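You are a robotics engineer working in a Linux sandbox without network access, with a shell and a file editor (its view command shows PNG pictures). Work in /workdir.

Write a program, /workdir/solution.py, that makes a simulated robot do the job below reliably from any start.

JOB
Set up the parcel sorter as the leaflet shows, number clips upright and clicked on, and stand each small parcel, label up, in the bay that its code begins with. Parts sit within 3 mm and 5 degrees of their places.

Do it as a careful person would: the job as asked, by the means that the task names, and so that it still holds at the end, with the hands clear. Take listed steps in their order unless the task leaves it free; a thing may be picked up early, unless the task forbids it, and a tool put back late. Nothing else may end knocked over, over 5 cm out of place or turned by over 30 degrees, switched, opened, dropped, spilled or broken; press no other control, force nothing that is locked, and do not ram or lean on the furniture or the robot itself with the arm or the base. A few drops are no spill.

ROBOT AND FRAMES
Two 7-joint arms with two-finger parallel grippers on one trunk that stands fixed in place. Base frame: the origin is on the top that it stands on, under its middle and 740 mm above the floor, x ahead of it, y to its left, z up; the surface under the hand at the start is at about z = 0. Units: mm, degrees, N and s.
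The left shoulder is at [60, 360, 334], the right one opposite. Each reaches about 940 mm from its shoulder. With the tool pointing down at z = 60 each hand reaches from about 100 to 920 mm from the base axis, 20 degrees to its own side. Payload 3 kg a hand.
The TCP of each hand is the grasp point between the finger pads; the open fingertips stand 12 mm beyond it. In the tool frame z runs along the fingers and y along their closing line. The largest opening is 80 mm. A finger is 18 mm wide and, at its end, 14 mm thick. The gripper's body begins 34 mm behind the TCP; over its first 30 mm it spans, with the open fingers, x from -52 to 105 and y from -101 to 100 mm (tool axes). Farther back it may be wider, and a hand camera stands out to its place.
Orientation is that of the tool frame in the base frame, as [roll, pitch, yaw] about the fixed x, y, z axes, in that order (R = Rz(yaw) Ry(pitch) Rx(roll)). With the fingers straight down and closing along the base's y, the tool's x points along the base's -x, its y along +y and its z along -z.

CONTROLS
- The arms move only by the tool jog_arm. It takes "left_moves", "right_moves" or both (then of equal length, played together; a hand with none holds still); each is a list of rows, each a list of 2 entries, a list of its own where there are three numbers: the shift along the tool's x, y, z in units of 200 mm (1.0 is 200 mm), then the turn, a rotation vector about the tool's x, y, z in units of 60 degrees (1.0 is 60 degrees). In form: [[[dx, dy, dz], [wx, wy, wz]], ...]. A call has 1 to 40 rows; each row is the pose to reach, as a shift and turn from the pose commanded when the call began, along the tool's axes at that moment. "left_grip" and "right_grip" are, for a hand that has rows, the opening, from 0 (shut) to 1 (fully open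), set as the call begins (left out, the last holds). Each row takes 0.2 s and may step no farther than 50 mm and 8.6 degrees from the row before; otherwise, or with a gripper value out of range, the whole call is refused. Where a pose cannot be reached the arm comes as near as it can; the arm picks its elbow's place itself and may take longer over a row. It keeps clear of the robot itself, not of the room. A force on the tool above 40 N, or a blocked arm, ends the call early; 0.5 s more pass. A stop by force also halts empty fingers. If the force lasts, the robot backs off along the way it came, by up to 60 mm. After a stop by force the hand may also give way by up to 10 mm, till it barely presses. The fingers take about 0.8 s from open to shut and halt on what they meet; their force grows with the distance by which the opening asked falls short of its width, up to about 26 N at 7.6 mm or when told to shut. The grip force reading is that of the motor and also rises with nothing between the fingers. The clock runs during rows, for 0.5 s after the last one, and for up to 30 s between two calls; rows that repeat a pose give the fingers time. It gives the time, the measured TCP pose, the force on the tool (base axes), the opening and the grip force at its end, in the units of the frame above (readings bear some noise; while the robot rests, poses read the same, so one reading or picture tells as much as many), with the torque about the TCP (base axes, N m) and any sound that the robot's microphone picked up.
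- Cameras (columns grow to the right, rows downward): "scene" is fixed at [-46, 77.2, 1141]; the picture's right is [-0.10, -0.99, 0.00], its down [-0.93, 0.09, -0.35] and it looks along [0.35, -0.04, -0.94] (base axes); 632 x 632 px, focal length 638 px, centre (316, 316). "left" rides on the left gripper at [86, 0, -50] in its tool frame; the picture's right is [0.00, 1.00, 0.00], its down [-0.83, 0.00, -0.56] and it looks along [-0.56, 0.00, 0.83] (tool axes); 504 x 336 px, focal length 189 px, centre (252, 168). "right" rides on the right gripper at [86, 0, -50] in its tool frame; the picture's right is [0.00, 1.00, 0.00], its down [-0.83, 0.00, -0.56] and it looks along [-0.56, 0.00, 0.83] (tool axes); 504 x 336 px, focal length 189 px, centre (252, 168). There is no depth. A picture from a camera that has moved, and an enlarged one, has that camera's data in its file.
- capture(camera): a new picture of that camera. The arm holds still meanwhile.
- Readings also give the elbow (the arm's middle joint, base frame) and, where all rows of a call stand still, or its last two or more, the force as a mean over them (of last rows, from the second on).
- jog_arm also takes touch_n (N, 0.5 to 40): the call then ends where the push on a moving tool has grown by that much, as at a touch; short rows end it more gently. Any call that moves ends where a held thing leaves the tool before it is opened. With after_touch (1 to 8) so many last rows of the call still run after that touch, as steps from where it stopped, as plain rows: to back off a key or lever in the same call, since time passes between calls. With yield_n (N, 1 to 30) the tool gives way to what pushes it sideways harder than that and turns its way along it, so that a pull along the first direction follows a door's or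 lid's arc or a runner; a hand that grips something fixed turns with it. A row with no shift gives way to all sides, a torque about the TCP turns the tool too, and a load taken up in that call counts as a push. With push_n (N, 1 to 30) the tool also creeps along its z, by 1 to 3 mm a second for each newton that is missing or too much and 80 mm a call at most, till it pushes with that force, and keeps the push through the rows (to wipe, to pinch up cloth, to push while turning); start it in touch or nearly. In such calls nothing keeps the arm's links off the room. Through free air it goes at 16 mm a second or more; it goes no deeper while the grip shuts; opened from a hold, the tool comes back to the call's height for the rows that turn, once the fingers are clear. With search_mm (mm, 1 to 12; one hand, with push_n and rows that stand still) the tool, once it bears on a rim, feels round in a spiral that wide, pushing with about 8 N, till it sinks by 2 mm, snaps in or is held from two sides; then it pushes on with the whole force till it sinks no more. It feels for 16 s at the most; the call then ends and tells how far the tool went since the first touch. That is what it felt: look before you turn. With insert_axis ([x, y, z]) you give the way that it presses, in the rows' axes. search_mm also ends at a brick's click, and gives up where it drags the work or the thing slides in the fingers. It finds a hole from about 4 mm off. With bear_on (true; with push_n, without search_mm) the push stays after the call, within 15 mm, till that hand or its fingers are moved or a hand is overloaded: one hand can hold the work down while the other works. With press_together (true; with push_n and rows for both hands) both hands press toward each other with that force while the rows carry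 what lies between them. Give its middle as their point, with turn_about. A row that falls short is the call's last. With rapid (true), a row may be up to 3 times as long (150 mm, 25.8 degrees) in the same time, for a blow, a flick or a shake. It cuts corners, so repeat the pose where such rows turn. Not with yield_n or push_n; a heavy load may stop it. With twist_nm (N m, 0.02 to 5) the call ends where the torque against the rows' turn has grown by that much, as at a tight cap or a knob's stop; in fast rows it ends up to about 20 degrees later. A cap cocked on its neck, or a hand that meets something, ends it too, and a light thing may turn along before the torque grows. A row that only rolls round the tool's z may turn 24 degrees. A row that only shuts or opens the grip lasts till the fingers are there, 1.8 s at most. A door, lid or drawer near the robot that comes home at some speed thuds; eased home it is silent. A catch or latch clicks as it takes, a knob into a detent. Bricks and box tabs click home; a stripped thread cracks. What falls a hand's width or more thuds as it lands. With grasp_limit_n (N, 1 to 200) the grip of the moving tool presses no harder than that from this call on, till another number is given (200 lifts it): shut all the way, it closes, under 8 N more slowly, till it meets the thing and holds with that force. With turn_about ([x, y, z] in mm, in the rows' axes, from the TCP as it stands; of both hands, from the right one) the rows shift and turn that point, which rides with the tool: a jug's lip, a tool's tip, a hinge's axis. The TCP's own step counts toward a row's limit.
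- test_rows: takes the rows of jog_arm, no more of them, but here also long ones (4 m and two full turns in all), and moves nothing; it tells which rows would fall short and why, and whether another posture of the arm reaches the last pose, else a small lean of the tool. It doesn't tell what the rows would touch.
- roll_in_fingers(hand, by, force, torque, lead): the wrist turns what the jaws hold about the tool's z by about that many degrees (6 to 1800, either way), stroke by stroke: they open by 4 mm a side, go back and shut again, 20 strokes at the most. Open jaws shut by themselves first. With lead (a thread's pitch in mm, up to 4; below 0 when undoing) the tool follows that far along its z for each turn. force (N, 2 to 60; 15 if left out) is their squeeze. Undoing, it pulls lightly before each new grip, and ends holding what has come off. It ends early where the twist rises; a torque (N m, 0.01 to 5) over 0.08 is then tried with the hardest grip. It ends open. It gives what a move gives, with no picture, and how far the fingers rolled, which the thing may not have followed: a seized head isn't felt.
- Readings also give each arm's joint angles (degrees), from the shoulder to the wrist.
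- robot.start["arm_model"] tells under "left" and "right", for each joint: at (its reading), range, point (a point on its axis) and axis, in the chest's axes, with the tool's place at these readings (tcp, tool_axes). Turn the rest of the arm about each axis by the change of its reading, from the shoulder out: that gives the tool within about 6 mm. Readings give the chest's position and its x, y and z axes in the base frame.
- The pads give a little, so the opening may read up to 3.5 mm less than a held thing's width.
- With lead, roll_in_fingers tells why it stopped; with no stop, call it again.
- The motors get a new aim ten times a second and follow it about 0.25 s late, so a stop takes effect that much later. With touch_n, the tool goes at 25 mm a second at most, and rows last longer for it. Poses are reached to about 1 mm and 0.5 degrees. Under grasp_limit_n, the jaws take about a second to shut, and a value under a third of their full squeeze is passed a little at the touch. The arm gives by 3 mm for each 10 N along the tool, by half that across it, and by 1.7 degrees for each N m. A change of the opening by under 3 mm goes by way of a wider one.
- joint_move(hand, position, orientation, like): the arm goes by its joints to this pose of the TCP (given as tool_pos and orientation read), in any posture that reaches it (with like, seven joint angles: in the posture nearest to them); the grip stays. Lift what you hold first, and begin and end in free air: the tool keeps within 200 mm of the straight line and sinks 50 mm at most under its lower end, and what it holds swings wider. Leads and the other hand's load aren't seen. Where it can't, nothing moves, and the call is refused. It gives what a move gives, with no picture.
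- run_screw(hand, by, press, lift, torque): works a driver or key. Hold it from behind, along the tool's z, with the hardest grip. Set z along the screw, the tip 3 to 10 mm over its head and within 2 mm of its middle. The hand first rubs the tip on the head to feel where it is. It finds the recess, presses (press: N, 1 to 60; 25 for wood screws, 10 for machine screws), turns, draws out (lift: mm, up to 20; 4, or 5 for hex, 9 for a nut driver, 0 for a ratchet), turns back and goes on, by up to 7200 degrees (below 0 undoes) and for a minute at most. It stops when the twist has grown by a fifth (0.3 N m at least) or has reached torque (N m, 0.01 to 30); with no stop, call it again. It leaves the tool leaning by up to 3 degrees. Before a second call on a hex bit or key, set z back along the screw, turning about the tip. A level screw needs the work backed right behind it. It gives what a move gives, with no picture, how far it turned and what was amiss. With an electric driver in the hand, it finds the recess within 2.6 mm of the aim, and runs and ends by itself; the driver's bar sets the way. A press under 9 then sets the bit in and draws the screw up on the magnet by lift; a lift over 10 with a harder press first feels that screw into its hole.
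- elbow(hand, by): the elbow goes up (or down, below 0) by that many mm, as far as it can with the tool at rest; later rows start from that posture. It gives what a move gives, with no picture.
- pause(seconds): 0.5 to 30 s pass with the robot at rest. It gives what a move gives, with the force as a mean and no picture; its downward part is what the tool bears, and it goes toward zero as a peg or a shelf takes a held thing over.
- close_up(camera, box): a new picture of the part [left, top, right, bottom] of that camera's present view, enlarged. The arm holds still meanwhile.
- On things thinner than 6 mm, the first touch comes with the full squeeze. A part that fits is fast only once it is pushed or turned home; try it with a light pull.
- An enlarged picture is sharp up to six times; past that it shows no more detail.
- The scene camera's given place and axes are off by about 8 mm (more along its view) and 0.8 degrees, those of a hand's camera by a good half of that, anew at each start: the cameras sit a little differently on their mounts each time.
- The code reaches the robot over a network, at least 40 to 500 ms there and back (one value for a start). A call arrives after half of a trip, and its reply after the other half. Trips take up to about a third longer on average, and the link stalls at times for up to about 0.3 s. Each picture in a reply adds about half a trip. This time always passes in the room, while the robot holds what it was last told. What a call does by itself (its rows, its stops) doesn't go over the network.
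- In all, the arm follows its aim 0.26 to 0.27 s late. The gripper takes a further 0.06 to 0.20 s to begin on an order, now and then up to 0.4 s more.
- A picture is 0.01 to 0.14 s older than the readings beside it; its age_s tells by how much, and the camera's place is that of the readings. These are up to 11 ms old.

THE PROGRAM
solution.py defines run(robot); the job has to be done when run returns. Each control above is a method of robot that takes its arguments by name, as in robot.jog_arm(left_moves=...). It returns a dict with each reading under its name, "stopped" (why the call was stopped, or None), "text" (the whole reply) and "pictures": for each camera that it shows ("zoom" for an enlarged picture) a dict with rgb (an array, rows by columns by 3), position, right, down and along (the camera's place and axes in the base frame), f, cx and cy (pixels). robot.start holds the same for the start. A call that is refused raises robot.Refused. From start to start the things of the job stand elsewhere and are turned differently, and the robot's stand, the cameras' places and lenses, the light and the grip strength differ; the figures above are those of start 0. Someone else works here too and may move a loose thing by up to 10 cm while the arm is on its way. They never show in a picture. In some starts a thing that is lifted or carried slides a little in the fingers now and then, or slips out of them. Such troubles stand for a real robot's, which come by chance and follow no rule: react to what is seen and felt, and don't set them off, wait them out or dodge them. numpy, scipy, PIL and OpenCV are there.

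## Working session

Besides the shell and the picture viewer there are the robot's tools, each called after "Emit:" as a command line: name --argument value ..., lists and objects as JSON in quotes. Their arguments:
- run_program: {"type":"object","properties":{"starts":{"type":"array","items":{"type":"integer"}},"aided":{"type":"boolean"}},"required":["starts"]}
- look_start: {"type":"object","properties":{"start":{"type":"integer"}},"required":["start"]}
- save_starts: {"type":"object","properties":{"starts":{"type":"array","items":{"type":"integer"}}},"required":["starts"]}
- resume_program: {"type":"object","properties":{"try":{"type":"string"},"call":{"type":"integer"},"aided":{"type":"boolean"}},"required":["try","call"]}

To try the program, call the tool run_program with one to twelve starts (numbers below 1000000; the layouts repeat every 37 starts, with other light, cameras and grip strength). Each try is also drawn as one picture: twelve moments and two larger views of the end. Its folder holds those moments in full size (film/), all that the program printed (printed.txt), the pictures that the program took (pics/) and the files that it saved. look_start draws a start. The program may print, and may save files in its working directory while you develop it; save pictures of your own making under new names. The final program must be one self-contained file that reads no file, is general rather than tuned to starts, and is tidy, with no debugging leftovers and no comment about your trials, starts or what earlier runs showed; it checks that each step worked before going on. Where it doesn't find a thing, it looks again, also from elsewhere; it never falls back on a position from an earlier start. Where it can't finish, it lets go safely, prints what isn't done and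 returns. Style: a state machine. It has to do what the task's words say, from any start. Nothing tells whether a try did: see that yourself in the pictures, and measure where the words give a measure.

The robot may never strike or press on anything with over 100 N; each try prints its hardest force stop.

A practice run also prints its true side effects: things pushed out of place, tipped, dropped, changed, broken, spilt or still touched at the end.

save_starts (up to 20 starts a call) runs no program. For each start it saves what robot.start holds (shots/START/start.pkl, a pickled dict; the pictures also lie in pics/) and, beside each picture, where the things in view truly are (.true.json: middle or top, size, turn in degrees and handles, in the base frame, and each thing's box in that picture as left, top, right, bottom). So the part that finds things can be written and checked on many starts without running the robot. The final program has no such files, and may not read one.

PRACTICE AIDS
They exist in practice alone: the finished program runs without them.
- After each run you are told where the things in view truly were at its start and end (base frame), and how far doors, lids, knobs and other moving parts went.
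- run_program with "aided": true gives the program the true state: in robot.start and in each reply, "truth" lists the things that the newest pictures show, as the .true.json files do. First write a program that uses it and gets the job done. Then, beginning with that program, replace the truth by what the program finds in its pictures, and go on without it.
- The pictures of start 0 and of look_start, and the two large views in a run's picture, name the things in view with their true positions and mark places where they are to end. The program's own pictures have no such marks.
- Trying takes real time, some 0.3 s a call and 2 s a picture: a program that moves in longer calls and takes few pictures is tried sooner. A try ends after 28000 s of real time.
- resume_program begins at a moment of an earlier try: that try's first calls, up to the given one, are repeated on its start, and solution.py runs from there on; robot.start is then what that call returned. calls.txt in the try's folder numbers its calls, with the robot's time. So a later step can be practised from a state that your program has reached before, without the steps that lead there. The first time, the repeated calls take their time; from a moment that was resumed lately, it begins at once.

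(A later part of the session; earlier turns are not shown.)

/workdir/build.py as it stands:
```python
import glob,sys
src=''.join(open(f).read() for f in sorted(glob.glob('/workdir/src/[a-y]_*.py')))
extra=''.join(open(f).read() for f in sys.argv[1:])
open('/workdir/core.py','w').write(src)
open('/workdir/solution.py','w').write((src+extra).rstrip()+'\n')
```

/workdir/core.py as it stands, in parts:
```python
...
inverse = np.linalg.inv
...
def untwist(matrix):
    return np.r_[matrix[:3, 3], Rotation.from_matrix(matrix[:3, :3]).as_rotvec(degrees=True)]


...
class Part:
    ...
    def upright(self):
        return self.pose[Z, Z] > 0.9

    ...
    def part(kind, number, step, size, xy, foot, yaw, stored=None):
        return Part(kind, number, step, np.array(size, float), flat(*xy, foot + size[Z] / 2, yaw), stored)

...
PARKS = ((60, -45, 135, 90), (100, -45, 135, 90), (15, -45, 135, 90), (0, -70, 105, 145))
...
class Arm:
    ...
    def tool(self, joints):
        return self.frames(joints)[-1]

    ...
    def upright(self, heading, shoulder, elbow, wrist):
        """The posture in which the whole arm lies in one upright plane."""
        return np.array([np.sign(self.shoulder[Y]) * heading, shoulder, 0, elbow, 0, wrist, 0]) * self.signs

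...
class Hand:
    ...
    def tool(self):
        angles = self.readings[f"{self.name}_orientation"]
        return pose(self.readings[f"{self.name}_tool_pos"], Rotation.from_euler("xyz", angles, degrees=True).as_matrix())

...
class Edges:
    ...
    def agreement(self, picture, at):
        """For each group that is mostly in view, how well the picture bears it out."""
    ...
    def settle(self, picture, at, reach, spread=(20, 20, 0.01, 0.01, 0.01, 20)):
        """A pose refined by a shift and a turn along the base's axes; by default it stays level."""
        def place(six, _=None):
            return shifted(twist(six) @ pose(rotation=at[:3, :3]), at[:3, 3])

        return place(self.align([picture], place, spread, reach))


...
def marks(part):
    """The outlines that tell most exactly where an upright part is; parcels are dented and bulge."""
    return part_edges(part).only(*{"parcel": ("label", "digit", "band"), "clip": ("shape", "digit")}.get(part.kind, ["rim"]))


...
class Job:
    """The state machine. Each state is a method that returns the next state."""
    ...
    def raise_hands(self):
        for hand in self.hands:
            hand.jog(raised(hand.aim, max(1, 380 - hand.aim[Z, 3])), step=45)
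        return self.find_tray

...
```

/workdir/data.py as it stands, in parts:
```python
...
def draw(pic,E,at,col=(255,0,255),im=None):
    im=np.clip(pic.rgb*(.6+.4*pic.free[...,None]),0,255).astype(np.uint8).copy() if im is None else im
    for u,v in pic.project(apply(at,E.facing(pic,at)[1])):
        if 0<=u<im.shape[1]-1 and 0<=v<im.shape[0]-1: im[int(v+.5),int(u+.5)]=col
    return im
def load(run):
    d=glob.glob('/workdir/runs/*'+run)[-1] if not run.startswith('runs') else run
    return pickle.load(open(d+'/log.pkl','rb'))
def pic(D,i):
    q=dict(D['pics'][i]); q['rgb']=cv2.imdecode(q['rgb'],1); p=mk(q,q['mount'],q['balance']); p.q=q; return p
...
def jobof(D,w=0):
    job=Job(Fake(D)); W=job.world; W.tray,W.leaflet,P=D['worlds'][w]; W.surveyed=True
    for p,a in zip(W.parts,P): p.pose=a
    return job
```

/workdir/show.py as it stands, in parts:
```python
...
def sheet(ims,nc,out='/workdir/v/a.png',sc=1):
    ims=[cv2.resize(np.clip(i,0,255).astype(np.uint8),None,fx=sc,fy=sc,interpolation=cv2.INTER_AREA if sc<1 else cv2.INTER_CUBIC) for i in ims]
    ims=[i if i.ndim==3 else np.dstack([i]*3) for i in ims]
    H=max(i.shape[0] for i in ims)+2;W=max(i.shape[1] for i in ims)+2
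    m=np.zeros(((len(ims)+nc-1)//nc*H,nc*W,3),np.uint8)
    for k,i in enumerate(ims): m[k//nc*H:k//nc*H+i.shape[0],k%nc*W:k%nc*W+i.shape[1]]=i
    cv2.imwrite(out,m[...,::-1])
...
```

```bash
cd /workdir && sed -i "s/                if set(r)-keys: say.*//" dev_log.py && cat > tr.sh <<'E'
#!/bin/bash
# tr.sh RUN pattern before after [max]
grep -v "NEW KEYS" runs/$1*/trace.txt | grep -n -m${5:-1} -B$3 -A$4 -E "$2" | cut -c1-${W:-190}
E
chmod +x tr.sh; grep -v "NEW KEYS" runs/021_start111/trace.txt | sed -n 200,232p | cut -c1-170; echo; ./tr.sh 021_start111 "PRINT Setback: there is no clear" 12 6
```

```text
  #165 pic36 close_up
confirm right clip 3 ->  cpu0.1
    truth number clip [420.0, 270.0, 10.0] 99.0 0 err [ 0.4  0.1 -0. ] off place [-291.6   31.7  -42. ]
  #166 pic37 close_up
confirm right clip 5 ->  cpu0.1
    truth number clip [179.0, 218.0, 10.0] 99.0 0 err [ 0.3  0.4 -0. ] off place [-134.4  -54.9  -42. ]
  #167 pic38 close_up
confirm right clip 6 ->  cpu0.1
    truth number clip [420.0, 270.0, 10.0] 99.0 0 err [-41.9  -9.3  -0. ] off place [-291.6  186.1  -42. ]
measure  -> None cpu0.5
  #168 t257 joint r [ 612.8 -289.9  495.9] w 79.7 F [-0.2 -0.3 -0.2] M [-3  2  0]    [ 1  4  6 89  0 93 33]
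  #169 t260 joint r [ 213.9 -625.7  491.2] w 79.7 F [-0.8  0.1  0.8] M [ 0 -2  0]    [-60 -45   0 135   0  90   0]
  #170 t262 joint l [324.7 365.2 293.6] w 80.0 F [-0.2  0.1  1. ] M [ 0 -1  4]    [  0 -35  -1 155   0  81  -1]
  #171 pic39 close_up
  #172 pic40 capture
survey   0 380 -> None cpu0.5
survey   90 380 -> None cpu0.0
survey   -90 380 -> None cpu0.0
survey   -70 420 -> None cpu0.0
find_again short divider 3 -> None cpu0.5
plan short divider 3 -> T(short divider 3 right grasp P[25.  0. 12.][180.   0. 180.] cost 3.2 pick 3.1 open 17 put 0.0 open 13 goal P[310.9   3.   23.8][ -0.   -0.  179.9
  #173 joint_move REFUSED it found no way there; nothing moved [ -0. -70.  -0. 105.  -0. 145.  -0.] [array([ -0.2, -35.2,  -0.8, 155.3,  -0.5,  81.4,  -0.6])]
  #174 t266 joint l [324.9 365.3 675. ] w 80.0 F [ 0.1 -0.6  0.7] M [ 0 -2 -2]    [  0 -24   0  87   0 137  -1]
  #175 joint_move REFUSED it found no way there; nothing moved [ -0. -70.  -0. 105.  -0. 145.  -0.] [array([ -0.1, -23.5,  -0.5,  87.3,  -0.4, 137.4,  -0.8])]
  #176 joint_move REFUSED it found no way there; nothing moved [ -0. -70.  -0. 105.  -0. 145.  -0.] [array([ -0.1, -23.5,  -0.5,  87.3,  -0.4, 137.4,  -0.8])]
  #177 t267 joint l [325.3 365.4 719.2] w 80.0 F [-0.3  0.   0.8] M [-2 -3  4]    [  0 -17  -1  73   0 145  -1]
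  #178 joint_move REFUSED it found no way there; nothing moved [ -0. -70.  -0. 105.  -0. 145.  -0.] [array([ -0.1, -17. ,  -0.6,  72.8,  -0.4, 145.4,  -0.9])]
  #179 joint_move REFUSED it found no way there; nothing moved [ -0. -70.  -0. 105.  -0. 145.  -0.] [array([ -0.1, -17. ,  -0.6,  72.8,  -0.4, 145.4,  -0.9])]
  #180 t269 joint l [325.1 365.5 764.4] w 80.0 F [-0.8 -0.6  0.1] M [ 0 -2  2]    [  0  -6  -1  50   0 157  -1]
  #181 t272 joint l [ 32.7 359.9 674.6] w 80.0 F [-0.3 -0.3 -1.8] M [3 3 2]    [ -1 -70   0 105   0 145  -1]
  #182 t275 joint r [ 641.4 -307.7  428.9] w 79.7 F [0.1 0.  0.2] M [ 1 -4  1]    [ -1   4   7 100  -1  76  36]
  #183 t277 joint r [611.7  68.9 312.1] w 79.7 F [ 1.6 -0.3  0. ] M [-1  1 -3]    [37 28  2 82 -1 70 53]
  #184 t280 joint r [318.8 364.2 153.6] w 79.7 F [-0.4  0.  -0.6] M [-1  1 -1]    [69 53  2 64 -1 64 71]

996-  #749 t1168 joint l [213.4 625.8 491.4] w 79.8 F [ 0.7 -0.2 -0.7] M [1 2 1]    [-60 -45   0 135   0  90   0]
997-  #750 joint_move REFUSED it found no way there; nothing moved [ -0. -70.   0. 105.   0. 145.   0.] [array([ 35.9, -48.7,   0.7, 143.2,   3.7, 106.3,   6.6])]
998-  #751 t1169 joint r [ 224.8 -220.   477.4] w 79.3 F [ 0.  -0.6  0.1] M [2 3 1]    [ 36 -47   1 136   4 112   7]
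999-  #752 joint_move REFUSED it found no way there; nothing moved [ -0. -70.   0. 105.   0. 145.   0.] [array([ 35.6, -47. ,   0.7, 135.6,   3.8, 112.2,   6.8])]
1000-  #753 joint_move REFUSED it found no way there; nothing moved [ -0. -70.   0. 105.   0. 145.   0.] [array([ 35.6, -47. ,   0.7, 135.6,   3.8, 112.2,   6.8])]
1001-  #754 t1171 joint r [ 224.7 -219.6  674.3] w 79.3 F [ 0.  -0.1  0.2] M [-1  4 -4]    [ 62 -33 -14  94   2 138  23]
1002-  #755 joint_move REFUSED it found no way there; nothing moved [ -0. -70.   0. 105.   0. 145.   0.] [array([ 61.9, -33.1, -13.5,  93.9,   1.6, 137.8,  22.9])]
1003-  #756 joint_move REFUSED it found no way there; nothing moved [ -0. -70.   0. 105.   0. 145.   0.] [array([ 61.9, -33.1, -13.5,  93.9,   1.6, 137.8,  22.9])]
1004-  #757 t1174 joint r [356.8 -26.  398.5] w 79.3 F [ 1.2 -0.3  0.2] M [3 0 4]    [ 48 -20   0 130   0  70  24]
1005-  #758 t1176 joint r [ 506.6 -360.1  398. ] w 79.3 F [-0.3 -0.4 -0.1] M [0 1 5]    [  0 -20   0 130   0  70   0]
1006-  #759 joint_move REFUSED it found no way there; nothing moved [ -0. -70.   0. 105.   0. 145.   0.] [array([  0. , -19.9,  -0.1, 129.9,   0. ,  70.1,   0. ])]
1007-take SETBACK there is no clear way to park the right arm
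1008:PRINT Setback: there is no clear way to park the right arm.
1009-  #760 t1178 jog_a l [213.3 625.9 491.5] w 79.8 F [-0.1 -0.4 -0.5] M [ 2 -2  4] {'left_grip': 0.9974999999999999}   
1010-  #761 t1178 jog_a l [213.4 625.8 492.3] w 79.8 F [ 0.  -0.6  0.2] M [ 0 -1 -1]    
1011-  #762 t1180 joint l [213.2 625.8 491.3] w 79.8 F [ 0.   0.5 -0.6] M [ 0 -3 -2]    [-60 -45   0 135   0  90   0]
1012-  #763 t1181 joint r [ 212.4 -245.1  354.7] w 79.3 F [ 0.5 -0.4  0.1] M [ 2  3 -1]    [ 25 -58   1 159  10  97  25]
1013-  #764 pic110 close_up
1014-confirm right parcel 6 ->  cpu0.1
```

```bash
cd /workdir && ./tr.sh 021_start113 "PRINT Setback: short divider 4" 6 8; echo; ./tr.sh 021_start113 "PRINT Setback: the fingers" 12 12; echo;  ./tr.sh 021_start113 "PRINT Setback: there is no" 8 8; echo;  ./tr.sh 021_start127 "PRINT Setback" 12 8
```

```text
194-  #159 t251 joint l [356.8 439.  490.8] w 79.9 F [-0.2 -0.1 -1. ] M [ 1 -3  0]    [-15 -45   0 135   0  90   0]
195-  #160 t256 joint r [320.9 301.6 107.5] w 79.6 F [-0.2 -0.1  0.4] M [3 2 1]    [  63   48    3   79   13   60 -122]
196-  #161 pic36 close_up
197-confirm right short divider 4 ->  cpu0.1
198-    truth short divider [296.0, 302.0, 22.0] 0.0 0 err [-0.2 -0.3  0. ] off place [-14.8 504.8  -1.8]
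199-take SETBACK short divider 4 is not where it was
200:PRINT Setback: short divider 4 is not where it was.
201-  #162 t258 jog_a r [321.  301.6 107.7] w 79.6 F [-0.3  0.2  0.4] M [-5 -3 -4] {'right_grip': 0.9949999999999999}   
202-  #163 t259 jog_a r [321.1 301.5 108.8] w 79.6 F [-0.2 -0.2  0.2] M [0 3 1]    
203-  #164 t260 joint r [322.5 300.8 198.2] w 79.6 F [-1.   0.7  0.5] M [3 5 3]    [  64   40    2   78   13   68 -120]
204-  #165 t263 joint r [ 596.7 -312.8  427.3] w 79.6 F [ 0.4 -0.2 -0.9] M [-3 -1 -3]    [  7  -2  -4 107   6  79 -60]
205-  #166 t266 joint r [ 213.5 -625.6  491.1] w 79.6 F [ 0.1  0.6 -0.2] M [-2  1  1]    [-60 -45   0 135   0  90   0]
206-  #167 t268 joint l [213.3 625.9 491. ] w 79.9 F [-0.3 -0.6  0.1] M [ 0 -1 -1]    [-60 -45   0 135   0  90   0]
207-  #168 t271 joint r [ 581.6 -334.   488.6] w 79.6 F [-0.4 -0.7 -0.6] M [-1 -1  3]    [-6 -3  6 98  6 91 30]
208-  #169 t275 joint r [389.1 260.  339.4] w 79.6 F [ 0.7 -0.1 -0.2] M [-1 -2 -1]    [50 39 12 61 11 91 60]

312-  #249 t402 joint r [ 213.4 -625.6  491.2] w 79.9 F [-0.7  0.7 -0.9] M [0 3 4]    [-60 -45   0 135   0  90   0]
313-  #250 joint_move REFUSED it found no way there; nothing moved [ -8.8   3.7  -1.6 157.5   0.3  18.8 -17. ] [array([-60.1, -45. ,   0. , 135.1,   0. ,  89.9,   0. ])]
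314-  #251 t405 joint l [446.9 430.4 490.6] w 79.9 F [0.9 0.4 0.8] M [ 0 -1  0]    [-10 -30   0 125   0  85 -16]
315-  #252 t407 joint l [446.4 431.1  99.4] w 79.9 F [-0.3 -0.7 -0.6] M [5 2 1]    [-10   4  -1 158   0  19 -17]
316-  #253 pic43 close_up
317-confirm left clip 1 ->  cpu0.0
318-    truth number clip [446.0, 431.0, 10.0] -4.0 0 err [-0.  -0.1 -0. ] off place [-343.3   58.   -42. ]
319-  #254 t410 jog_a l [445.9 430.5  99.7] w 35.0 F [0.2 0.3 0.5] M [ 1 -1  2] {'left_grip': 0.4375}   
320-  #255 t414 jog_a l [446.2 431.3  19.3] w 35.0 F [0.9 0.4 0.2] M [ 0  2 -2] {'touch_n': 5}   
321-  #256 t415 jog_a l [445.5 431.1  15.8] w 35.0 F [-0.6  0.5  0.5] M [ 0  3 -3] {'touch_n': 5}   
322-  #257 t416 jog_a l [445.6 431.   15.8] w 0.0 F [-0.4  0.6  0.5] M [ 3 -2  2] {'left_grip': 0.0}   
323-take SETBACK the fingers did not shut on clip 1
324:PRINT Setback: the fingers did not shut on clip 1.
325-  #258 t418 jog_a l [445.6 431.   15.8] w 35.0 F [-0.1 -0.9  0. ] M [-3  1  1] {'left_grip': 0.4375}   
326-  #259 t420 jog_a l [446.  430.7 100.2] w 35.0 F [-0.6 -0.4  0. ] M [ 2  2 -1]    
327-  #260 t422 jog_a l [446.  430.6 100. ] w 79.8 F [ 0.   0.2 -0.5] M [-3 -3  2] {'left_grip': 1.0}   
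328-  #261 t424 joint l [470.4 430.5 329. ] w 79.8 F [ 0.2 -0.5  0.8] M [ 4 -3  1]    [ -8 -10   0 128  -3  83  -8]
329-  #262 pic44 close_up
330-confirm left clip 1 ->  cpu0.0
331-    truth number clip [430.0, 383.0, 10.0] 3.0 0 err [16.  47.9 -0. ] off place [-295.3   42.   -42. ]
332-  #263 t428 joint l [445.9 455.8 329.1] w 79.8 F [-0.2 -0.2  0.8] M [0 0 0]    [-17 -22  -5 141  19  69  61]
333-  #264 pic45 close_up
334-confirm left clip 1 ->  cpu0.0
335-    truth number clip [430.0, 383.0, 10.0] 3.0 0 err [16.  47.9 -0. ] off place [-295.3   42.   -42. ]
336-  #265 t432 joint l [445.7 406.2 329.3] w 79.8 F [ 0.1  0.6 -0.2] M [-1 -3 -1]    [ -3 -28   4 148 -22  62 -78]

658-  #486 t796 jog_a l [  79.5 -157.3   57.7] w 66.0 F [-0.8  0.2 -0.7] M [ 2 -1  1] {'touch_n': 5}   
659-  #487 t798 jog_a l [  79.6 -157.3   57.8] w 47.4 F [-0.1 -0.7 -0.1] M [ 1 -3  1] {'left_grip': 0.0}   
660-  #488 pic83 close_up
661-held_pose left P[-6.9  0.  30.2][180.  25. 180.] -> P[-6.2 -0.1 29.7][ 180.    24.4 -179.6] cpu0.1
662-    truth small parcel [73.0, -158.0, 28.0] 6.0 0 err [-0.3 -0.1  0.3] TRUE slide [ 0.3 -0.  -0.4] seen [ 0.4 -0.  -0.6  0.   0.6  0.4]
663-  #489 t801 jog_a l [  78.3 -156.4  155. ] w 47.4 F [ 0.   0.  -1.4] M [ 1 -1 -3]    
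664-take T(parcel 3 left grasp P[ 6.  0. 30.][180. -25. 180.] cost 9.2 pick 8.9 open 66 put 0.2 open 56 goal P[ 346.1 -150.3   33.3][  0.   0. -90.]) -> None cpu0.2
665-put SETBACK there is no clear way for the left arm
666:PRINT Setback: there is no clear way for the left arm.
667-  #490 t802 joint l [  79.2 -157.3  155.4] w 47.4 F [-0.8  0.2  0. ] M [-2 -4  2]    [ 26  22  56 133  11  37  76]
668-  #491 pic84 close_up
669-held_pose left P[-6.2 -0.1 29.7][ 180.    24.4 -179.6] -> P[-6.1 -0.2 29.5][ 179.9   24.3 -179.6] cpu0.1
670-    truth small parcel [73.0, -158.0, 125.0] 5.0 0 err [-0.7 -0.1  1.1] TRUE slide [-0.3 -0.2 -0. ] seen [-0.  -0.1 -0.2  0.1  0.2  0. ]
671-  #492 t804 jog_a l [  80.4 -157.5  155.5] w 47.4 F [ 0.4  0.8 -0.2] M [ 1  1 -4]    
672-  #493 t808 jog_a l [  80.1 -157.2   62.7] w 47.4 F [ 0.3  0.7 -0.4] M [0 1 2] {'touch_n': 3}   
673-  #494 t810 jog_a l [  80.  -157.    60.6] w 47.4 F [ 0.5  0.1 -0.1] M [ 0  4 -1]    
674-  #495 t811 jog_a l [  80.  -157.2   57.9] w 47.4 F [-0.3 -0.3 -0.4] M [-2  1  3]    

274-put  P[ 311.1 -152.2   23.8][ 0. -0. -0.] True -> None cpu0.4
275-  #234 pic36 close_up
276-confirm right short divider 4 ->  cpu0.1
277-    truth short divider [311.0, -152.0, 24.0] 0.0 0 err [ 0.1 -0.2 -0.2] off place [-0.1  0.2  0.2]
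278-plan long divider -> T(long divider right grasp P[ 0.  0. 12.][180.   0. 180.] cost 6.4 pick 3.1 open 26 put 0.0 open 13 goal P[311.1   5.3  23.8][-0. -0. 90.]) cpu1.7
279-  #235 t432 joint r [463.    5.2 107.9] w 79.8 F [-0.6 -0.7 -1. ] M [-1 -2 -1]    [ 40  20   2 132 -13  24 -36]
280-  #236 pic37 close_up
281-confirm right long divider ->  cpu0.1
282-    truth long divider [466.0, 5.0, 22.0] -90.0 0 err [0.1 0.3 0. ] off place [  -0.3 -154.9   -1.8]
283-  #237 t435 jog_a r [463.1   5.2 107.8] w 25.9 F [-0.3 -0.1 -0.2] M [ 1 -3  0] {'right_grip': 0.32125}   
284-  #238 t439 jog_a r [463.    5.2  42.2] w 25.9 F [-0.4 -0.6  0.6] M [3 2 0] {'touch_n': 12} stopped in row 15 (right hand): the force on the tool changed by as much as was asked; the com
285-take SETBACK the hand met something on its way to long divider
286:PRINT Setback: the hand met something on its way to long divider.
287-  #239 t441 jog_a r [463.1   5.2  42.5] w 25.9 F [0.  0.3 0.5] M [-2  0 -4] {'right_grip': 0.32375}   
288-  #240 t443 jog_a r [463.1   4.7 108.9] w 25.9 F [0.  0.8 0.4] M [-4 -3 -2]    
289-  #241 t445 jog_a r [463.2   4.9 108.7] w 79.9 F [-0.3 -0.5  0.4] M [2 3 0] {'right_grip': 1.0}   
290-  #242 t447 joint r [464.2   5.3 340.6] w 79.9 F [ 0.1  0.4 -0.2] M [ 4 -1  0]    [ 44  -4  -1 123  -6  55 -44]
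291-  #243 t450 joint r [467.3  65.3 340.9] w 79.9 F [-0.2 -0.1  0. ] M [4 0 6]    [29 17 15 94 10 86 41]
292-  #244 pic38 close_up
293-confirm right long divider ->  cpu0.1
294-    truth long divider [466.0, 5.0, 22.0] -90.0 0 err [0.1 0.3 0. ] off place [  -0.3 -154.9   -1.8]
```

```bash
cd /workdir && grep -v "NEW KEYS" runs/021_start127/trace.txt | sed -n 295,345p | cut -c1-170; cat runs/021_start127/calls.txt | sed -n 236,240p | cut -c1-300; ls runs/021_start127/ runs/021_start127/film; grep -h REFUSED runs/021*/trace.txt | sed 's/joint_move REFUSED it found no way there; nothing moved//' | cut -c1-200
```

```text
  #245 pic39 close_up
confirm right clip 6 ->  cpu0.1
    truth short divider [311.0, 163.0, 24.0] 0.0 0 err [108.5 -44.9 -14. ] off place [-234.7   77.1  -28. ]
measure  -> None cpu0.4
plan long divider -> T(long divider left grasp P[ 0.  0. 18.][180.   0.   0.] cost 6.4 pick 3.1 open 32 put 0.0 open 13 goal P[311.1   5.3  23.8][-0. -0. 90.]) cpu1.8
  #246 t457 joint r [ 513.7 -404.   454.2] w 79.9 F [-0.2  0.7 -0.3] M [-1 -2  3]    [-15 -14   7 114   5  88  21]
  #247 t460 joint r [ 213.8 -626.1  490.8] w 79.9 F [ 0.  -0.1  0.7] M [ 0 -2 -2]    [-60 -45   0 135   0  90   0]
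  #248 t463 joint l [473.5 431.8 507.1] w 80.2 F [ 0.3 -0.2 -0.8] M [-5 -1  2]    [ -4 -26  -4 120  -3  84 -22]
  #249 t466 joint l [461.7   4.6 491.2] w 80.2 F [-0.7 -0.5  0. ] M [3 3 0]    [ 52  -8  -8 106  -6  77 -45]
  #250 t469 joint l [461.9   5.  113.3] w 80.2 F [ 0.   1.5 -0.3] M [-7  2  1]    [ 47  18  -5 134  -7  23 -41]
  #251 pic40 close_up
confirm left long divider ->  cpu0.1
    truth long divider [466.0, 5.0, 22.0] -90.0 0 err [0.1 0.3 0. ] off place [  -0.3 -154.9   -1.8]
  #252 t472 jog_a l [461.9   5.  113.5] w 31.7 F [-0.2  0.3  0.7] M [ 3 -2 -3] {'left_grip': 0.39625}   
  #253 t476 jog_a l [461.8   4.4  41.9] w 31.7 F [-0.4 -0.2  0. ] M [ 1 -2 -3] {'touch_n': 12}   
  #254 t477 jog_a l [461.6   5.7  39.4] w 31.7 F [ 0.1 -0.1  0.2] M [-5  4 -1] {'touch_n': 12}   
  #255 t479 jog_a l [461.9   5.7  39.5] w 4.6 F [ 1.7 -0.9  0.5] M [ 6 -2 -2] {'left_grip': 0.0}   
held_pose left P[-0.4  0.  17.8][180.    0.3   0. ] -> P[-0.4  0.  17.8][180.    0.3   0. ] cpu0.0
  #256 t481 jog_a l [461.8   5.3 114. ] w 4.6 F [-0.1  0.4 -1.3] M [1 0 2]    
take T(long divider left grasp P[ 0.  0. 18.][180.   0.   0.] cost 6.4 pick 3.1 open 32 put 0.0 open 13 goal P[311.1   5.3  23.8][-0. -0. 90.]) -> None cpu0.2
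  #257 t483 joint l [310.6   5.4 114. ] w 4.6 F [-0.5 -0.5 -1.2] M [ 5  0 -2]    [ 63   6  -8 150   2  24 -37]
held_pose left P[-0.4  0.  17.8][180.    0.3   0. ] -> P[-0.4  0.  17.8][180.    0.3   0. ] cpu0.0
  #258 t484 jog_a l [311.1   6.4 113.6] w 4.6 F [ 0.5 -0.9 -0.8] M [ 0 -4 -1]    
  #259 t487 jog_a l [310.8   6.4  84.7] w 4.6 F [0.5 0.5 0. ] M [ 1  1 -2] {'touch_n': 3}   
  #260 t488 jog_a l [311.    6.1  81.3] w 4.6 F [ 0.1 -0.4 -0.8] M [0 0 1]    
  #261 t490 jog_a l [311.    6.1  78.2] w 4.6 F [-0.7  0.  -0.2] M [1 3 3]    
  #262 t492 jog_a l [310.7   6.1  76. ] w 4.6 F [0.6 0.1 0. ] M [-1  2  1]    
  #263 t493 jog_a l [311.3   6.   73.8] w 4.6 F [ 0.3 -0.7  0.3] M [0 5 0]    
  #264 t495 jog_a l [311.4   5.8  71. ] w 4.6 F [ 0.5 -0.4  0.2] M [-2  1 -1]    
  #265 t497 jog_a l [310.9   5.9  68.4] w 4.6 F [-0.3 -0.5  0.1] M [-6 -1 -3]    
  #266 t498 jog_a l [310.9   6.   65.6] w 4.6 F [ 0.1 -0.2 -0.9] M [ 3 -4  0]    
  #267 t500 jog_a l [310.9   5.9  63.4] w 4.6 F [-0.2  0.1 -0.7] M [-2  2  0]    
  #268 t502 jog_a l [310.7   5.9  60.6] w 4.6 F [ 0.4  0.6 -0.3] M [ 0  3 -1]    
  #269 t503 jog_a l [310.9   6.   58.4] w 4.6 F [ 0.3  0.4 -0.6] M [-4 -1 -1]    
  #270 t505 jog_a l [310.8   6.   56.2] w 4.6 F [-0.2  1.  -0.7] M [ 0 -3 -1]    
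  #271 t506 jog_a l [310.6   5.1  54. ] w 4.6 F [-0.2  0.2 -0.5] M [-1  0  0]    
  #272 t508 jog_a l [310.6   5.   51.7] w 4.6 F [ 0.6  0.4 -0.5] M [ 1 -1 -2]    
  #273 t510 jog_a l [310.7   4.9  49. ] w 4.6 F [-0.3  0.6 -0.4] M [-1  1  0]    
  #274 t511 jog_a l [311.4   4.8  46.8] w 4.6 F [ 0.2 -0.4 -1.2] M [-2 -1 -1]    
  #275 t513 jog_a l [311.4   4.6  44. ] w 4.6 F [ 0.1  0.  -1. ] M [-3  4 -1]    
  #276 t514 jog_a l [311.2   4.5  41.6] w 4.6 F [0.2 0.2 0.3] M [-25   2   0]    
  #277 t516 jog_a l [311.5   4.4  41.5] w 4.6 F [-1.   1.7  8.9] M [23  0  2]    
  #278 t517 jog_a l [311.6   4.9  41.5] w 4.6 F [-0.2  0.3  0.7] M [ 0 -3  0]    
  #279 t519 jog_a l [311.7   4.8  41.5] w 12.6 F [-0.3 -0.1 -0.1] M [3 0 1] {'left_grip': 0.1625}   
  #280 t520 jog_a l [311.8   6.1  45.6] w 12.6 F [ 0.5 -0.6 -0.2] M [2 3 0]    
  #281 t523 jog_a l [311.1   5.8 112.8] w 12.6 F [ 0.5  0.4 -0.2] M [0 2 0]    
  #282 t524 jog_a l [311.    5.7 112.5] w 80.0 F [-0.1 -0.5 -0.2] M [ 0  0 -1] {'left_grip': 1.0}   
put  P[311.1   5.3  23.8][-0. -0. 90.] True -> None cpu0.1
  #283 pic41 close_up
confirm left long divider ->  cpu0.1
    truth long divider [312.0, 4.0, 24.0] -90.0 0 err [-0.9  1.3 -0.2] off place [-1.3 -0.9  0.2]
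236 475.8 s jog_arm
237 477.3 s jog_arm
238 478.9 s jog_arm
239 481.3 s jog_arm
240 483.3 s joint_move
runs/021_start127/:
calls.txt
film
film.png
log.pkl
pics
printed.txt
solution.py
trace.txt

runs/021_start127/film:
00_0s.png
01_53s.png
02_96s.png
03_153s.png
04_218s.png
05_341s.png
06_472s.png
07_695s.png
08_816s.png
09_1006s.png
10_1184s.png
11_1442s.png
  #9  [ -0. -70.  -0. 105.  -0. 145.  -0.] [array([-60.1, -45. ,  -0.1, 134.9,   0.2,  90.1,  -0.2])]
  #11  [ -0. -70.  -0. 105.  -0. 145.  -0.] [array([-62.8, -31.7,   1.4,  97. ,   1.1, 114.8,  -1.3])]
  #12  [ -0. -70.  -0. 105.  -0. 145.  -0.] [array([-62.8, -31.7,   1.4,  97. ,   1.1, 114.8,  -1.3])]
  #14  [ -0. -70.  -0. 105.  -0. 145.  -0.] [array([-62.2, -26.1,   1.1,  84.3,   0.9, 121.8,  -0.8])]
  #15  [ -0. -70.  -0. 105.  -0. 145.  -0.] [array([-62.2, -26.1,   1.1,  84.3,   0.9, 121.8,  -0.8])]
  #173  [ -0. -70.  -0. 105.  -0. 145.  -0.] [array([ -0.2, -35.2,  -0.8, 155.3,  -0.5,  81.4,  -0.6])]
  #175  [ -0. -70.  -0. 105.  -0. 145.  -0.] [array([ -0.1, -23.5,  -0.5,  87.3,  -0.4, 137.4,  -0.8])]
  #176  [ -0. -70.  -0. 105.  -0. 145.  -0.] [array([ -0.1, -23.5,  -0.5,  87.3,  -0.4, 137.4,  -0.8])]
  #178  [ -0. -70.  -0. 105.  -0. 145.  -0.] [array([ -0.1, -17. ,  -0.6,  72.8,  -0.4, 145.4,  -0.9])]
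  #179  [ -0. -70.  -0. 105.  -0. 145.  -0.] [array([ -0.1, -17. ,  -0.6,  72.8,  -0.4, 145.4,  -0.9])]
  #192  [-61.9 -42.9   1.2 127.    0.8  95.9  -1. ] [array([ -0.6, -70. ,  -0.1, 105. ,   0. , 145. ,  -0.8])]
  #415  [-60. -45.  -0. 135.  -0.  90.  -0.] [array([-96.9, -45.1,  -1.9, 135. ,  -1.4,  90. ,   1.8])]
  #417  [-61.9 -42.9   1.2 127.    0.8  95.9  -1. ] [array([-99.6, -42.9,  -0.1, 127. ,  -0.1,  95.8,   0.4])]
  #418  [-60. -45.  -0. 135.  -0.  90.  -0.] [array([-99.6, -42.9,  -0.1, 127. ,  -0.1,  95.8,   0.4])]
  #419  [-61.9 -42.9   1.2 127.    0.8  95.9  -1. ] [array([-99.6, -42.9,  -0.1, 127. ,  -0.1,  95.8,   0.4])]
  #420  [-61.9 -42.9   1.2 127.    0.8  95.9  -1. ] [array([-99.6, -42.9,  -0.1, 127. ,  -0.1,  95.8,   0.4])]
  #572  [ -0. -70.   0. 105.   0. 145.   0.] [array([ -6.5, -24.2,  33.2, 120. , -16. ,  92.4, -96.4])]
  #573  [ -0. -70.   0. 105.   0. 145.   0.] [array([ -6.5, -24.2,  33.2, 120. , -16. ,  92.4, -96.4])]
  #575  [ -0. -70.   0. 105.   0. 145.   0.] [array([  -3.8,  -11.1,   33.3,   79.5,  -25.5,  121.6, -103.4])]
  #576  [ -0. -70.   0. 105.   0. 145.   0.] [array([  -3.8,  -11.1,   33.3,   79.5,  -25.5,  121.6, -103.4])]
  #578  [ -0. -70.   0. 105.   0. 145.   0.] [array([  -2.6,   -3.5,   37.3,   64.7,  -32.1,  130.7, -104.6])]
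  #580  [ -0. -70.   0. 105.   0. 145.   0.] [array([  -2.6,   -3.5,   37.4,   64.7,  -32.2,  130.7, -104.6])]
  #615  [ -0. -70.   0. 105.   0. 145.   0.] [array([-60.1, -44.9,   0.1, 134.9,   0. ,  90.1,  -0.2])]
  #617  [ -0. -70.   0. 105.   0. 145.   0.] [array([-62.4, -31.6,   1.4,  96.9,   0.7, 114.7,  -1.1])]
  #618  [ -0. -70.   0. 105.   0. 145.   0.] [array([-62.4, -31.6,   1.4,  96.9,   0.7, 114.7,  -1.1])]
  #620  [ -0. -70.   0. 105.   0. 145.   0.] [array([-61.9, -25.8,   1.2,  84. ,   0.5, 121.9,  -0.7])]
  #621  [ -0. -70.   0. 105.   0. 145.   0.] [array([-61.9, -25.8,   1.2,  84. ,   0.5, 121.9,  -0.7])]
  #722  [65.5 25.6  7.1 79.  11.2 91.4 41. ] [array([  1.1,  -9.6,   5. , 106.8,   5.8,  90.9,  20.4])]
  #723  [65.5 25.6  7.1 79.  11.2 91.4 41. ] [array([  1.1,  -9.6,   5. , 106.8,   5.8,  90.9,  20.4])]
  #725  [65.5 25.6  7.1 79.  11.2 91.4 41. ] [array([ 66.5,  30. ,   6.2,  53.7,  12.1, 111.7,  45.3])]
  #726  [65.5 25.6  7.1 79.  11.2 91.4 41. ] [array([ 66.5,  30. ,   6.2,  53.7,  12.1, 111.7,  45.3])]
  #728  [65.5 25.6  7.1 79.  11.2 91.4 41. ] [array([ 66.5,  30.4,   6.2,  53.2,  12.1, 111.9,  45.4])]
  #729  [63.4 25.9 10.  72.3 10.2 97.7 43. ] [array([ 66.5,  30.4,   6.2,  53.2,  12.1, 111.9,  45.4])]
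  #731  [65.5 25.6  7.1 79.  11.2 91.4 41. ] [array([ 66.3,  27.3,   6.2,  63.1,  11.9, 105.2,  43.8])]
  #740  [ -0. -70.   0. 105.   0. 145.   0.] [array([ 38.1, -47.1,  -0.5, 162.3,   3.1,  86.1,   6.8])]
  #742  [ -0. -70.   0. 105.   0. 145.   0.] [array([ 37.8, -49.1,  -0.4, 156.7,   3.2,  93.4,   7.2])]
  #743  [ -0. -70.   0. 105.   0. 145.   0.] [array([ 37.8, -49.1,  -0.4, 156.7,   3.2,  93.4,   7.2])]
  #745  [ -0. -70.   0. 105.   0. 145.   0.] [array([ 37.5, -49.5,  -0.3, 150.3,   3.2, 100. ,   7.4])]
  #746  [ -0. -70.   0. 105.   0. 145.   0.] [array([ 37.5, -49.5,  -0.3, 150.3,   3.2, 100. ,   7.4])]
  #748  [ -0. -70.   0. 105.   0. 145.   0.] [array([ 35.9, -48.7,   0.6, 143.3,   3.7, 106.3,   6.6])]
  #750  [ -0. -70.   0. 105.   0. 145.   0.] [array([ 35.9, -48.7,   0.7, 143.2,   3.7, 106.3,   6.6])]
  #752  [ -0. -70.   0. 105.   0. 145.   0.] [array([ 35.6, -47. ,   0.7, 135.6,   3.8, 112.2,   6.8])]
  #753  [ -0. -70.   0. 105.   0. 145.   0.] [array([ 35.6, -47. ,   0.7, 135.6,   3.8, 112.2,   6.8])]
  #755  [ -0. -70.   0. 105.   0. 145.   0.] [array([ 61.9, -33.1, -13.5,  93.9,   1.6, 137.8,  22.9])]
  #756  [ -0. -70.   0. 105.   0. 145.   0.] [array([ 61.9, -33.1, -13.5,  93.9,   1.6, 137.8,  22.9])]
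  #759  [ -0. -70.   0. 105.   0. 145.   0.] [array([  0. , -19.9,  -0.1, 129.9,   0. ,  70.1,   0. ])]
  #852  [ -0. -70.  -0. 105.  -0. 145.  -0.] [array([-60. , -44.8,   0.1, 134.8,  -0.1,  90.2,   0. ])]
  #854  [ -0. -70.  -0. 105.  -0. 145.  -0.] [array([-62.9, -31.5,   1.7,  96.8,   0.8, 114.8,  -1.2])]
  #855  [ -0. -70.  -0. 105.  -0. 145.  -0.] [array([-62.9, -31.5,   1.7,  96.8,   0.8, 114.8,  -1.2])]
  #857  [ -0. -70.  -0. 105.  -0. 145.  -0.] [array([-62.4, -25.7,   1.5,  83.9,   0.6, 122. ,  -0.8])]
  #858  [ -0. -70.  -0. 105.  -0. 145.  -0.] [array([-62.4, -25.7,   1.5,  83.9,   0.6, 122. ,  -0.8])]
  #250  [ -8.8   3.7  -1.6 157.5   0.3  18.8 -17. ] [array([-60.1, -45. ,   0. , 135.1,   0. ,  89.9,   0. ])]
  #542  [ 38.7  -6.8  40.3 122.1  21.2  66.2  75. ] [array([ 86.1, -11.7, -10.1, 129.2,  19.5,  68.6,  68.3])]
  #543  [ 40.6  -5.4  39.  123.9  20.6  63.2  75. ] [array([ 86.1, -11.7, -10.1, 129.2,  19.5,  68.6,  68.3])]
  #652  [ -0. -70.   0. 105.   0. 145.   0.] [array([-60.2, -45. ,   0.2, 135. ,   0. ,  89.9,  -0.1])]
  #654  [ -0. -70.   0. 105.   0. 145.   0.] [array([-62.8, -31.8,   1.7,  97.2,   0.8, 114.5,  -1.1])]
  #655  [ -0. -70.   0. 105.   0. 145.   0.] [array([-62.8, -31.8,   1.7,  97.2,   0.8, 114.5,  -1.1])]
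  #657  [ -0. -70.   0. 105.   0. 145.   0.] [array([-62.3, -26.1,   1.5,  84.4,   0.5, 121.6,  -0.7])]
  #658  [ -0. -70.   0. 105.   0. 145.   0.] [array([-62.3, -26.1,   1.5,  84.4,   0.5, 121.6,  -0.7])]
  #95  [-60. -45.  -0. 135.  -0.  90.  -0.] [array([-96.9, -45. ,  -1.9, 135.1,  -1.5,  90. ,   1.8])]
  #97  [-61.9 -42.9   1.2 127.2   0.8  95.8  -1. ] [array([-99.5, -43. ,  -0.2, 127.2,  -0.3,  95.9,   0.5])]
  #98  [-60. -45.  -0. 135.  -0.  90.  -0.] [array([-99.5, -43. ,  -0.2, 127.2,  -0.3,  95.9,   0.5])]
  #99  [-61.9 -43.    1.2 127.2   0.8  95.8  -1. ] [array([-99.5, -43. ,  -0.2, 127.2,  -0.3,  95.9,   0.5])]
  #100  [-61.9 -42.9   1.2 127.    0.8  95.9  -1. ] [array([-99.5, -43. ,  -0.2, 127.2,  -0.3,  95.9,   0.5])]
  #134  [ -0. -70.  -0. 105.  -0. 145.  -0.] [array([-60.4, -44.8,   0.2, 134.9,   0.3,  90.1,   0. ])]
  #136  [ -0. -70.  -0. 105.  -0. 145.  -0.] [array([-58.4, -31.6,  -0.9,  97. ,  -0.3, 114.7,   0.9])]
  #137  [ -0. -70.  -0. 105.  -0. 145.  -0.] [array([-58.4, -31.6,  -0.9,  97. ,  -0.3, 114.7,   0.9])]
  #139  [ -0. -70.  -0. 105.  -0. 145.  -0.] [array([-57.9, -26. ,  -1.1,  84.3,  -0.4, 121.8,   1.1])]
  #140  [ -0. -70.  -0. 105.  -0. 145.  -0.] [array([-57.9, -26. ,  -1.1,  84.3,  -0.4, 121.8,   1.1])]
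  #184  [ -0. -70.  -0. 105.  -0. 145.  -0.] [array([-60.2, -44.9,   0.2, 135. ,   0. ,  89.9,   0. ])]
  #186  [ -0. -70.  -0. 105.  -0. 145.  -0.] [array([-58.2, -31.6,  -0.9,  97. ,  -0.6, 114.6,   0.8])]
  #187  [ -0. -70.  -0. 105.  -0. 145.  -0.] [array([-58.2, -31.6,  -0.9,  97. ,  -0.6, 114.6,   0.8])]
  #189  [ -0. -70.  -0. 105.  -0. 145.  -0.] [array([-57.7, -25.9,  -1.1,  84.2,  -0.7, 121.7,   0.9])]
  #190  [ -0. -70.  -0. 105.  -0. 145.  -0.] [array([-57.7, -25.9,  -1.1,  84.2,  -0.7, 121.7,   0.9])]
  #200  [-60. -45.  -0. 135.  -0.  90.  -0.] [array([  0. , -70.2,   0. , 105.1,   0. , 144.8,  -0.1])]
  #201  [-61.9 -42.9   1.2 127.    0.8  95.9  -1. ] [array([  0. , -70.2,   0. , 105.1,   0. , 144.8,  -0.1])]
```

```bash
cd /workdir && cat > t.py <<'E'
from data import *
from show import sheet
D=load('021_start113'); job=jobof(D); part=job.world.parts[3]
p=pic(D,36); at=part.pose; print(at[:3,3]); seen=marks(part).settle(p,at,5); print(marks(part).agreement(p,seen),untwist(inverse(at)@seen),marks(part).agreement(p,at))
D2=load('021_start127')
sheet([draw(p,marks(part),seen),pic(D2,37).rgb.clip(0,255).astype(np.uint8),pic(D2,38).rgb.clip(0,255).astype(np.uint8)],3)
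E
python t.py; cat show.py
```

```text
[295.76 301.72  22.  ]
{np.str_('rim'): np.float64(0.5450441191341544)} [-0.   -0.35 -0.   -0.    0.   -0.02] {np.str_('rim'): np.float64(0.597009590092131)}
import pickle,sys,cv2,numpy as np
def sheet(ims,nc,out='/workdir/v/a.png',sc=1):
    ims=[cv2.resize(np.clip(i,0,255).astype(np.uint8),None,fx=sc,fy=sc,interpolation=cv2.INTER_AREA if sc<1 else cv2.INTER_CUBIC) for i in ims]
    ims=[i if i.ndim==3 else np.dstack([i]*3) for i in ims]
    H=max(i.shape[0] for i in ims)+2;W=max(i.shape[1] for i in ims)+2
    m=np.zeros(((len(ims)+nc-1)//nc*H,nc*W,3),np.uint8)
    for k,i in enumerate(ims): m[k//nc*H:k//nc*H+i.shape[0],k%nc*W:k%nc*W+i.shape[1]]=i
    cv2.imwrite(out,m[...,::-1])
if __name__=='__main__':
    L=pickle.load(open(sys.argv[1],'rb'))['log']; tags=sys.argv[2].split(',')
    sheet([p['rgb'] for p in L if p['tag'] in tags],int(sys.argv[3]),sc=float(sys.argv[4]))
```

```bash
cd /workdir && cat > dev_x.py <<'E'


def run(robot):
    job=Job(robot); job.raise_hands(); L,R=job.hands
    np.set_printoptions(precision=0,suppress=True,linewidth=200)
    def jm(h,q,like=True):
        q=np.array(q,float); goal=h.arm.tool(q); a=Rotation.from_matrix(goal[:3,:3]).as_euler('xyz',degrees=True)
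        try: r=robot.joint_move(hand=h.name,position=goal[:3,3].tolist(),orientation=a.tolist(),**(dict(like=q.tolist()) if like else {}))
        except robot.Refused as e: return False
        h.readings.update(r); h.aim=goal; return True
    def force(h,q,n=6):
        s=h.joints; return [int(jm(h,s+(np.array(q)-s)*k/n)) for k in range(1,n+1)]
    P=[L.arm.upright(*p) for p in PARKS]
    print(force(R,R.arm.upright(*PARKS[0])),force(L,P[0]))
    for i,j in itertools.permutations(range(4),2):
        f=force(L,P[i]); ok=jm(L,P[j]); 
        print(i,j,f,ok,L.joints)
        if not ok:
            print('   shares',[(s,jm(L,P[i]+(P[j]-P[i])*s),force(L,P[i],3)) for s in (.9,.7,.5,.3)])
E
python build.py dev_x.py
```

```text
(no output)
```

Emit:
run_program --starts '[111]' --aided true

```text
start 111: the program ran to its end; ended at 161 s after 146 calls; force stops 0; side effects: none; picture: runs/022_start111/film.png
truly, at the start (base frame, mm): short divider middle [296.0, 402.0, 22.0], turned 0.0 degrees; short divider middle [296.0, 364.0, 22.0], turned 0.0 degrees; short divider middle [296.0, 326.0, 22.0], turned 0.0 degrees; short divider middle [296.0, 288.0, 22.0], turned 0.0 degrees; long divider middle [466.0, 55.0, 22.0], turned -90.0 degrees; small parcel middle [451.0, -278.0, 31.0], turned -73.0 degrees; small parcel middle [568.0, -368.0, 36.0], turned 31.0 degrees; small parcel middle [278.0, -234.0, 28.0], turned 27.0 degrees; small parcel middle [314.0, -402.0, 34.0], turned 133.0 degrees; small parcel middle [145.0, -34.0, 29.0], turned -136.0 degrees; small parcel middle [192.0, -350.0, 38.0], turned 88.0 degrees; number clip middle [411.0, 386.0, 10.0], turned -155.0 degrees; number clip middle [427.0, 192.0, 10.0], turned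 115.0 degrees; number clip middle [420.0, 270.0, 10.0], turned 99.0 degrees; number clip middle [538.0, 347.0, 10.0], turned 138.0 degrees; number clip middle [179.0, 218.0, 10.0], turned 99.0 degrees
truly, at the end (base frame, mm): short divider middle [296.0, 402.0, 22.0], turned 0.0 degrees; short divider middle [296.0, 364.0, 22.0], turned 0.0 degrees; short divider middle [296.0, 326.0, 22.0], turned 0.0 degrees; short divider middle [296.0, 288.0, 22.0], turned 0.0 degrees; long divider middle [466.0, 55.0, 22.0], turned -90.0 degrees; small parcel middle [451.0, -278.0, 31.0], turned -73.0 degrees; small parcel middle [568.0, -368.0, 36.0], turned 31.0 degrees; small parcel middle [278.0, -234.0, 28.0], turned 27.0 degrees; small parcel middle [314.0, -402.0, 34.0], turned 133.0 degrees; small parcel middle [145.0, -34.0, 29.0], turned -136.0 degrees; small parcel middle [192.0, -350.0, 38.0], turned 88.0 degrees; number clip middle [411.0, 386.0, 10.0], turned -155.0 degrees; number clip middle [427.0, 192.0, 10.0], turned 115.0 degrees; number clip middle [420.0, 270.0, 10.0], turned 99.0 degrees; number clip middle [538.0, 347.0, 10.0], turned 138.0 degrees; number clip middle [179.0, 218.0, 10.0], turned 99.0 degrees
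[1, 1, 1, 1, 1, 1] [1, 1, 1, 1, 1, 1]
0 1 [1, 1, 1, 1, 1, 1] True [-97. -45.  -2. 135.  -1.  90.   2.]
0 2 [1, 1, 1, 1, 1, 1] True [-15. -45.  -0. 135.  -0.  90.   0.]
0 3 [1, 1, 1, 1, 1, 1] False [-60. -45.   0. 135.   0.  90.  -0.]
   shares [(0.9, False, [1, 1, 1]), (0.7, False, [1, 1, 1]), (0.5, True, [1, 1, 1]), (0.3, True, [1, 1, 1])]
1 0 [1, 1, 1, 1, 1, 1] True [-60. -45.   0. 135.   0.  90.   0.]
1 2 [1, 1, 1, 1, 1, 1] True [-15. -45.  -0. 135.  -0.  90.   0.]
1 3 [1, 1, 1, 1, 1, 1] False [-97. -45.  -2. 135.  -1.  90.   2.]
   shares [(0.9, False, [1, 1, 1]), (0.7, False, [1, 1, 1]), (0.5, True, [1, 1, 1]), (0.3, True, [1, 1, 1])]
2 0 [1, 1, 1, 1, 1, 1] True [-60. -45.   0. 135.   0.  90.   0.]
2 1 [1, 1, 1, 1, 1, 1] True [-97. -45.  -2. 135.  -2.  90.   2.]
2 3 [1, 1, 1, 1, 1, 1] False [-15. -45.  -0. 135.  -0.  90.   0.]
   shares [(0.9, False, [1, 1, 1]), (0.7, False, [1, 1, 1]), (0.5, True, [1, 1, 1]), (0.3, True, [1, 1, 1])]
3 0 [1, 1, 1, 1, 1, 1] True [-60. -45.   0. 135.   0.  90.  -0.]
3 1 [1, 1, 1, 1, 1, 1] True [-97. -45.  -2. 135.  -1.  90.   2.]
3 2 [1, 1, 1, 1, 1, 1] True [-15. -45.  -0. 135.  -0.  90.   0.]
```

View /workdir/v/a.png

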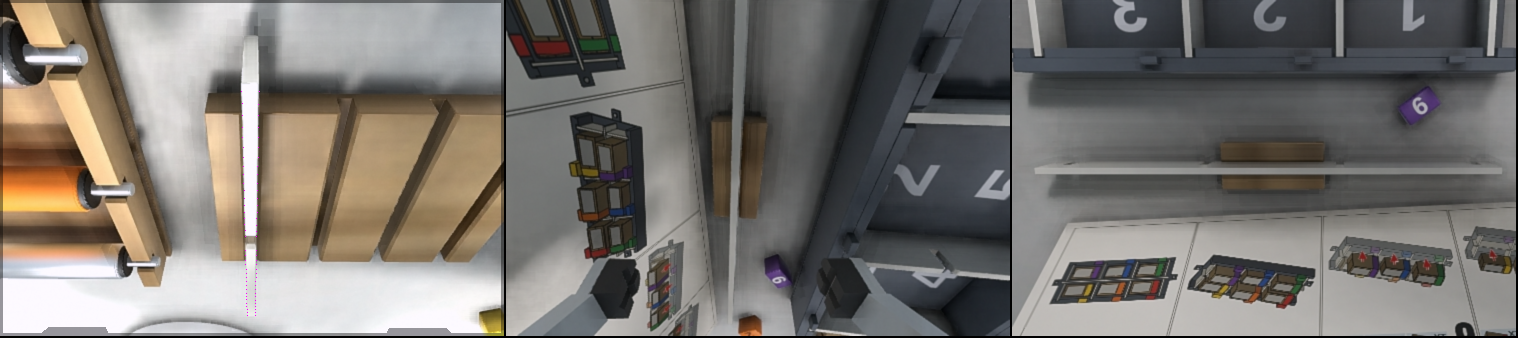

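```bash
cd /workdir && tail -n +19 sim2.txt
```

```text
18 [132s] FAIL C1(76,63); C5(429,-195)~>(480,140) r5+0; C6(417,4)>(480,140) l0+0; C6(480,140) l7+7; P6(207,-596)>(520,100) r4+0; P4(195,-470)>(420,40) r6+1; P5(402,-528)>(420,40) r0+0
19 [19s] L0(466,56) r3+0 g12; C1(124,99)~>(460,160) r6+1; C3(424,-26)~>(160,80) r5+4; C4(462,266) r5+1 g12
20 [153s] C6(496,-239)~>(480,120) r4+0; C6(480,120) l7+7; P3(189,-499) r8+3; P5(340,-505)>(520,140) r2+0; P6(187,-687)>(520,140) r1+0
21 [358s] C4(177,-183)>(480,-80) l1+0; C5(508,-205)~>(480,-100) r3+0 g12; C5(480,-100) r6+9; C6(427,-347)~>(480,-100) r5+0; P4(526,-691)>(520,-80) r0+0; P5(59,-619) r14+5
22 [90s] C1(455,-90)~>(420,-80) r3+2 g12; C3(364,-265)~>(440,100) l7+0; C4(371,-19)~>(440,100) r5+0; C5(575,52)~>(440,100) l10+1; P3(271,-579)>(480,160) r3+0; P4(169,-483)>(460,160) r7+1; P5(523,-490)push>(512,-524) r3+3; P5(512,-524)>(460,140) r0+0; P6(33,-547) r9+5
23 [27s] C4(434,454)>(460,160) l1+1; P6(195,-288)push>(156,-185) l3+3
24 [117s] P5(92,-195)push>(65,-172) l4+4; P5(65,-172)push>(38,-150) l3+3; P5(38,-150)>(520,300) l9+0; P6(225,-448) r9+0
25 [299s] C3(416,-253)~>(480,120) r6+0; C4(431,-351)~>(480,120) r5+0; C5(411,-108)>(480,120) l2+0; C5(480,120) l5+4; C6(484,-35)~>(440,-40) l3+0; C6(440,-40) r7+6; P4(581,-579)>(520,100) r0+0; P5(366,-605)>(520,100) r0+0
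26 [38s] C3(452,200)~>(420,-60) l4+0 g12; C3(420,-60)~>(420,-60) l3+2; C4(369,108)~>(420,-60) l6+2; C6(435,461) l9+3
27 [28s] C4(179,48)~>(500,260) r4+0; P3(52,-172)>(520,300) l13+0
28 [93s] FAIL C3(148,-70); C4(481,73)~>(460,160) l3+0; P3(249,-399)>(520,200) r6+0; P5(422,-219)>(520,200) l5+0; P6(110,-476)push>(211,-433) r2+2; P6(211,-433)>(520,200) r8+1
29 [8s] C2(405,261)~>(460,160) r5+2
30 [90s] C1(622,380)~>(540,380) l3+0; C2(135,170) r9+1; C4(437,328)>(420,160) r1+1; FAIL P1(5,-234); FAIL P3(32,-133); P6(232,-380)push>(199,-393) l1+1; P6(199,-393)>(500,-300) r10+1
31 [72s] C1(551,188)~>(460,140) l6+0; C4(172,-92)~>(500,260) l5+0; FAIL C5(131,262); P2(271,-443) r8+3
32 [283s] C2(136,-235)~>(480,120) l10+0; C5(398,-107)>(440,-40) l0+0; C5(440,-40) l6+6; P3(124,-514)>(520,80) r11+1; P4(416,-615) r4+6; P5(430,-810)>(520,100) r0+0; P6(127,-681)>(520,80) r2+0
33 [356s] C3(413,-274)~>(440,-160) r6+0; C4(538,-113) l8+4; C5(541,-64) r6+9; P4(366,-918)>(520,-100) r0+0; P5(399,-665)>(580,0) r0+0; P5(580,0) r7+6
34 [81s] FAIL C3(416,361); C4(521,550) l6+5; C5(457,500) l3+7; P4(112,60)>(460,-180) r4+0; FAIL P5(71,-188)
35 [360s] FAIL C4(167,-504); C5(493,-58)>(480,-120) l0+0; C5(480,-120) r6+9; P3(45,-611)>(520,-100) r5+0; P4(410,-710)>(520,-100) r0+0; P5(547,-798)>(520,-100) r0+0; P5(520,-100) r7+6
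36 [39s] C4(300,530)~>(160,-80) l14+2; C4(160,-80) r8+3; C5(550,430)>(500,480) l1+0; P4(204,-187) l3+8
```

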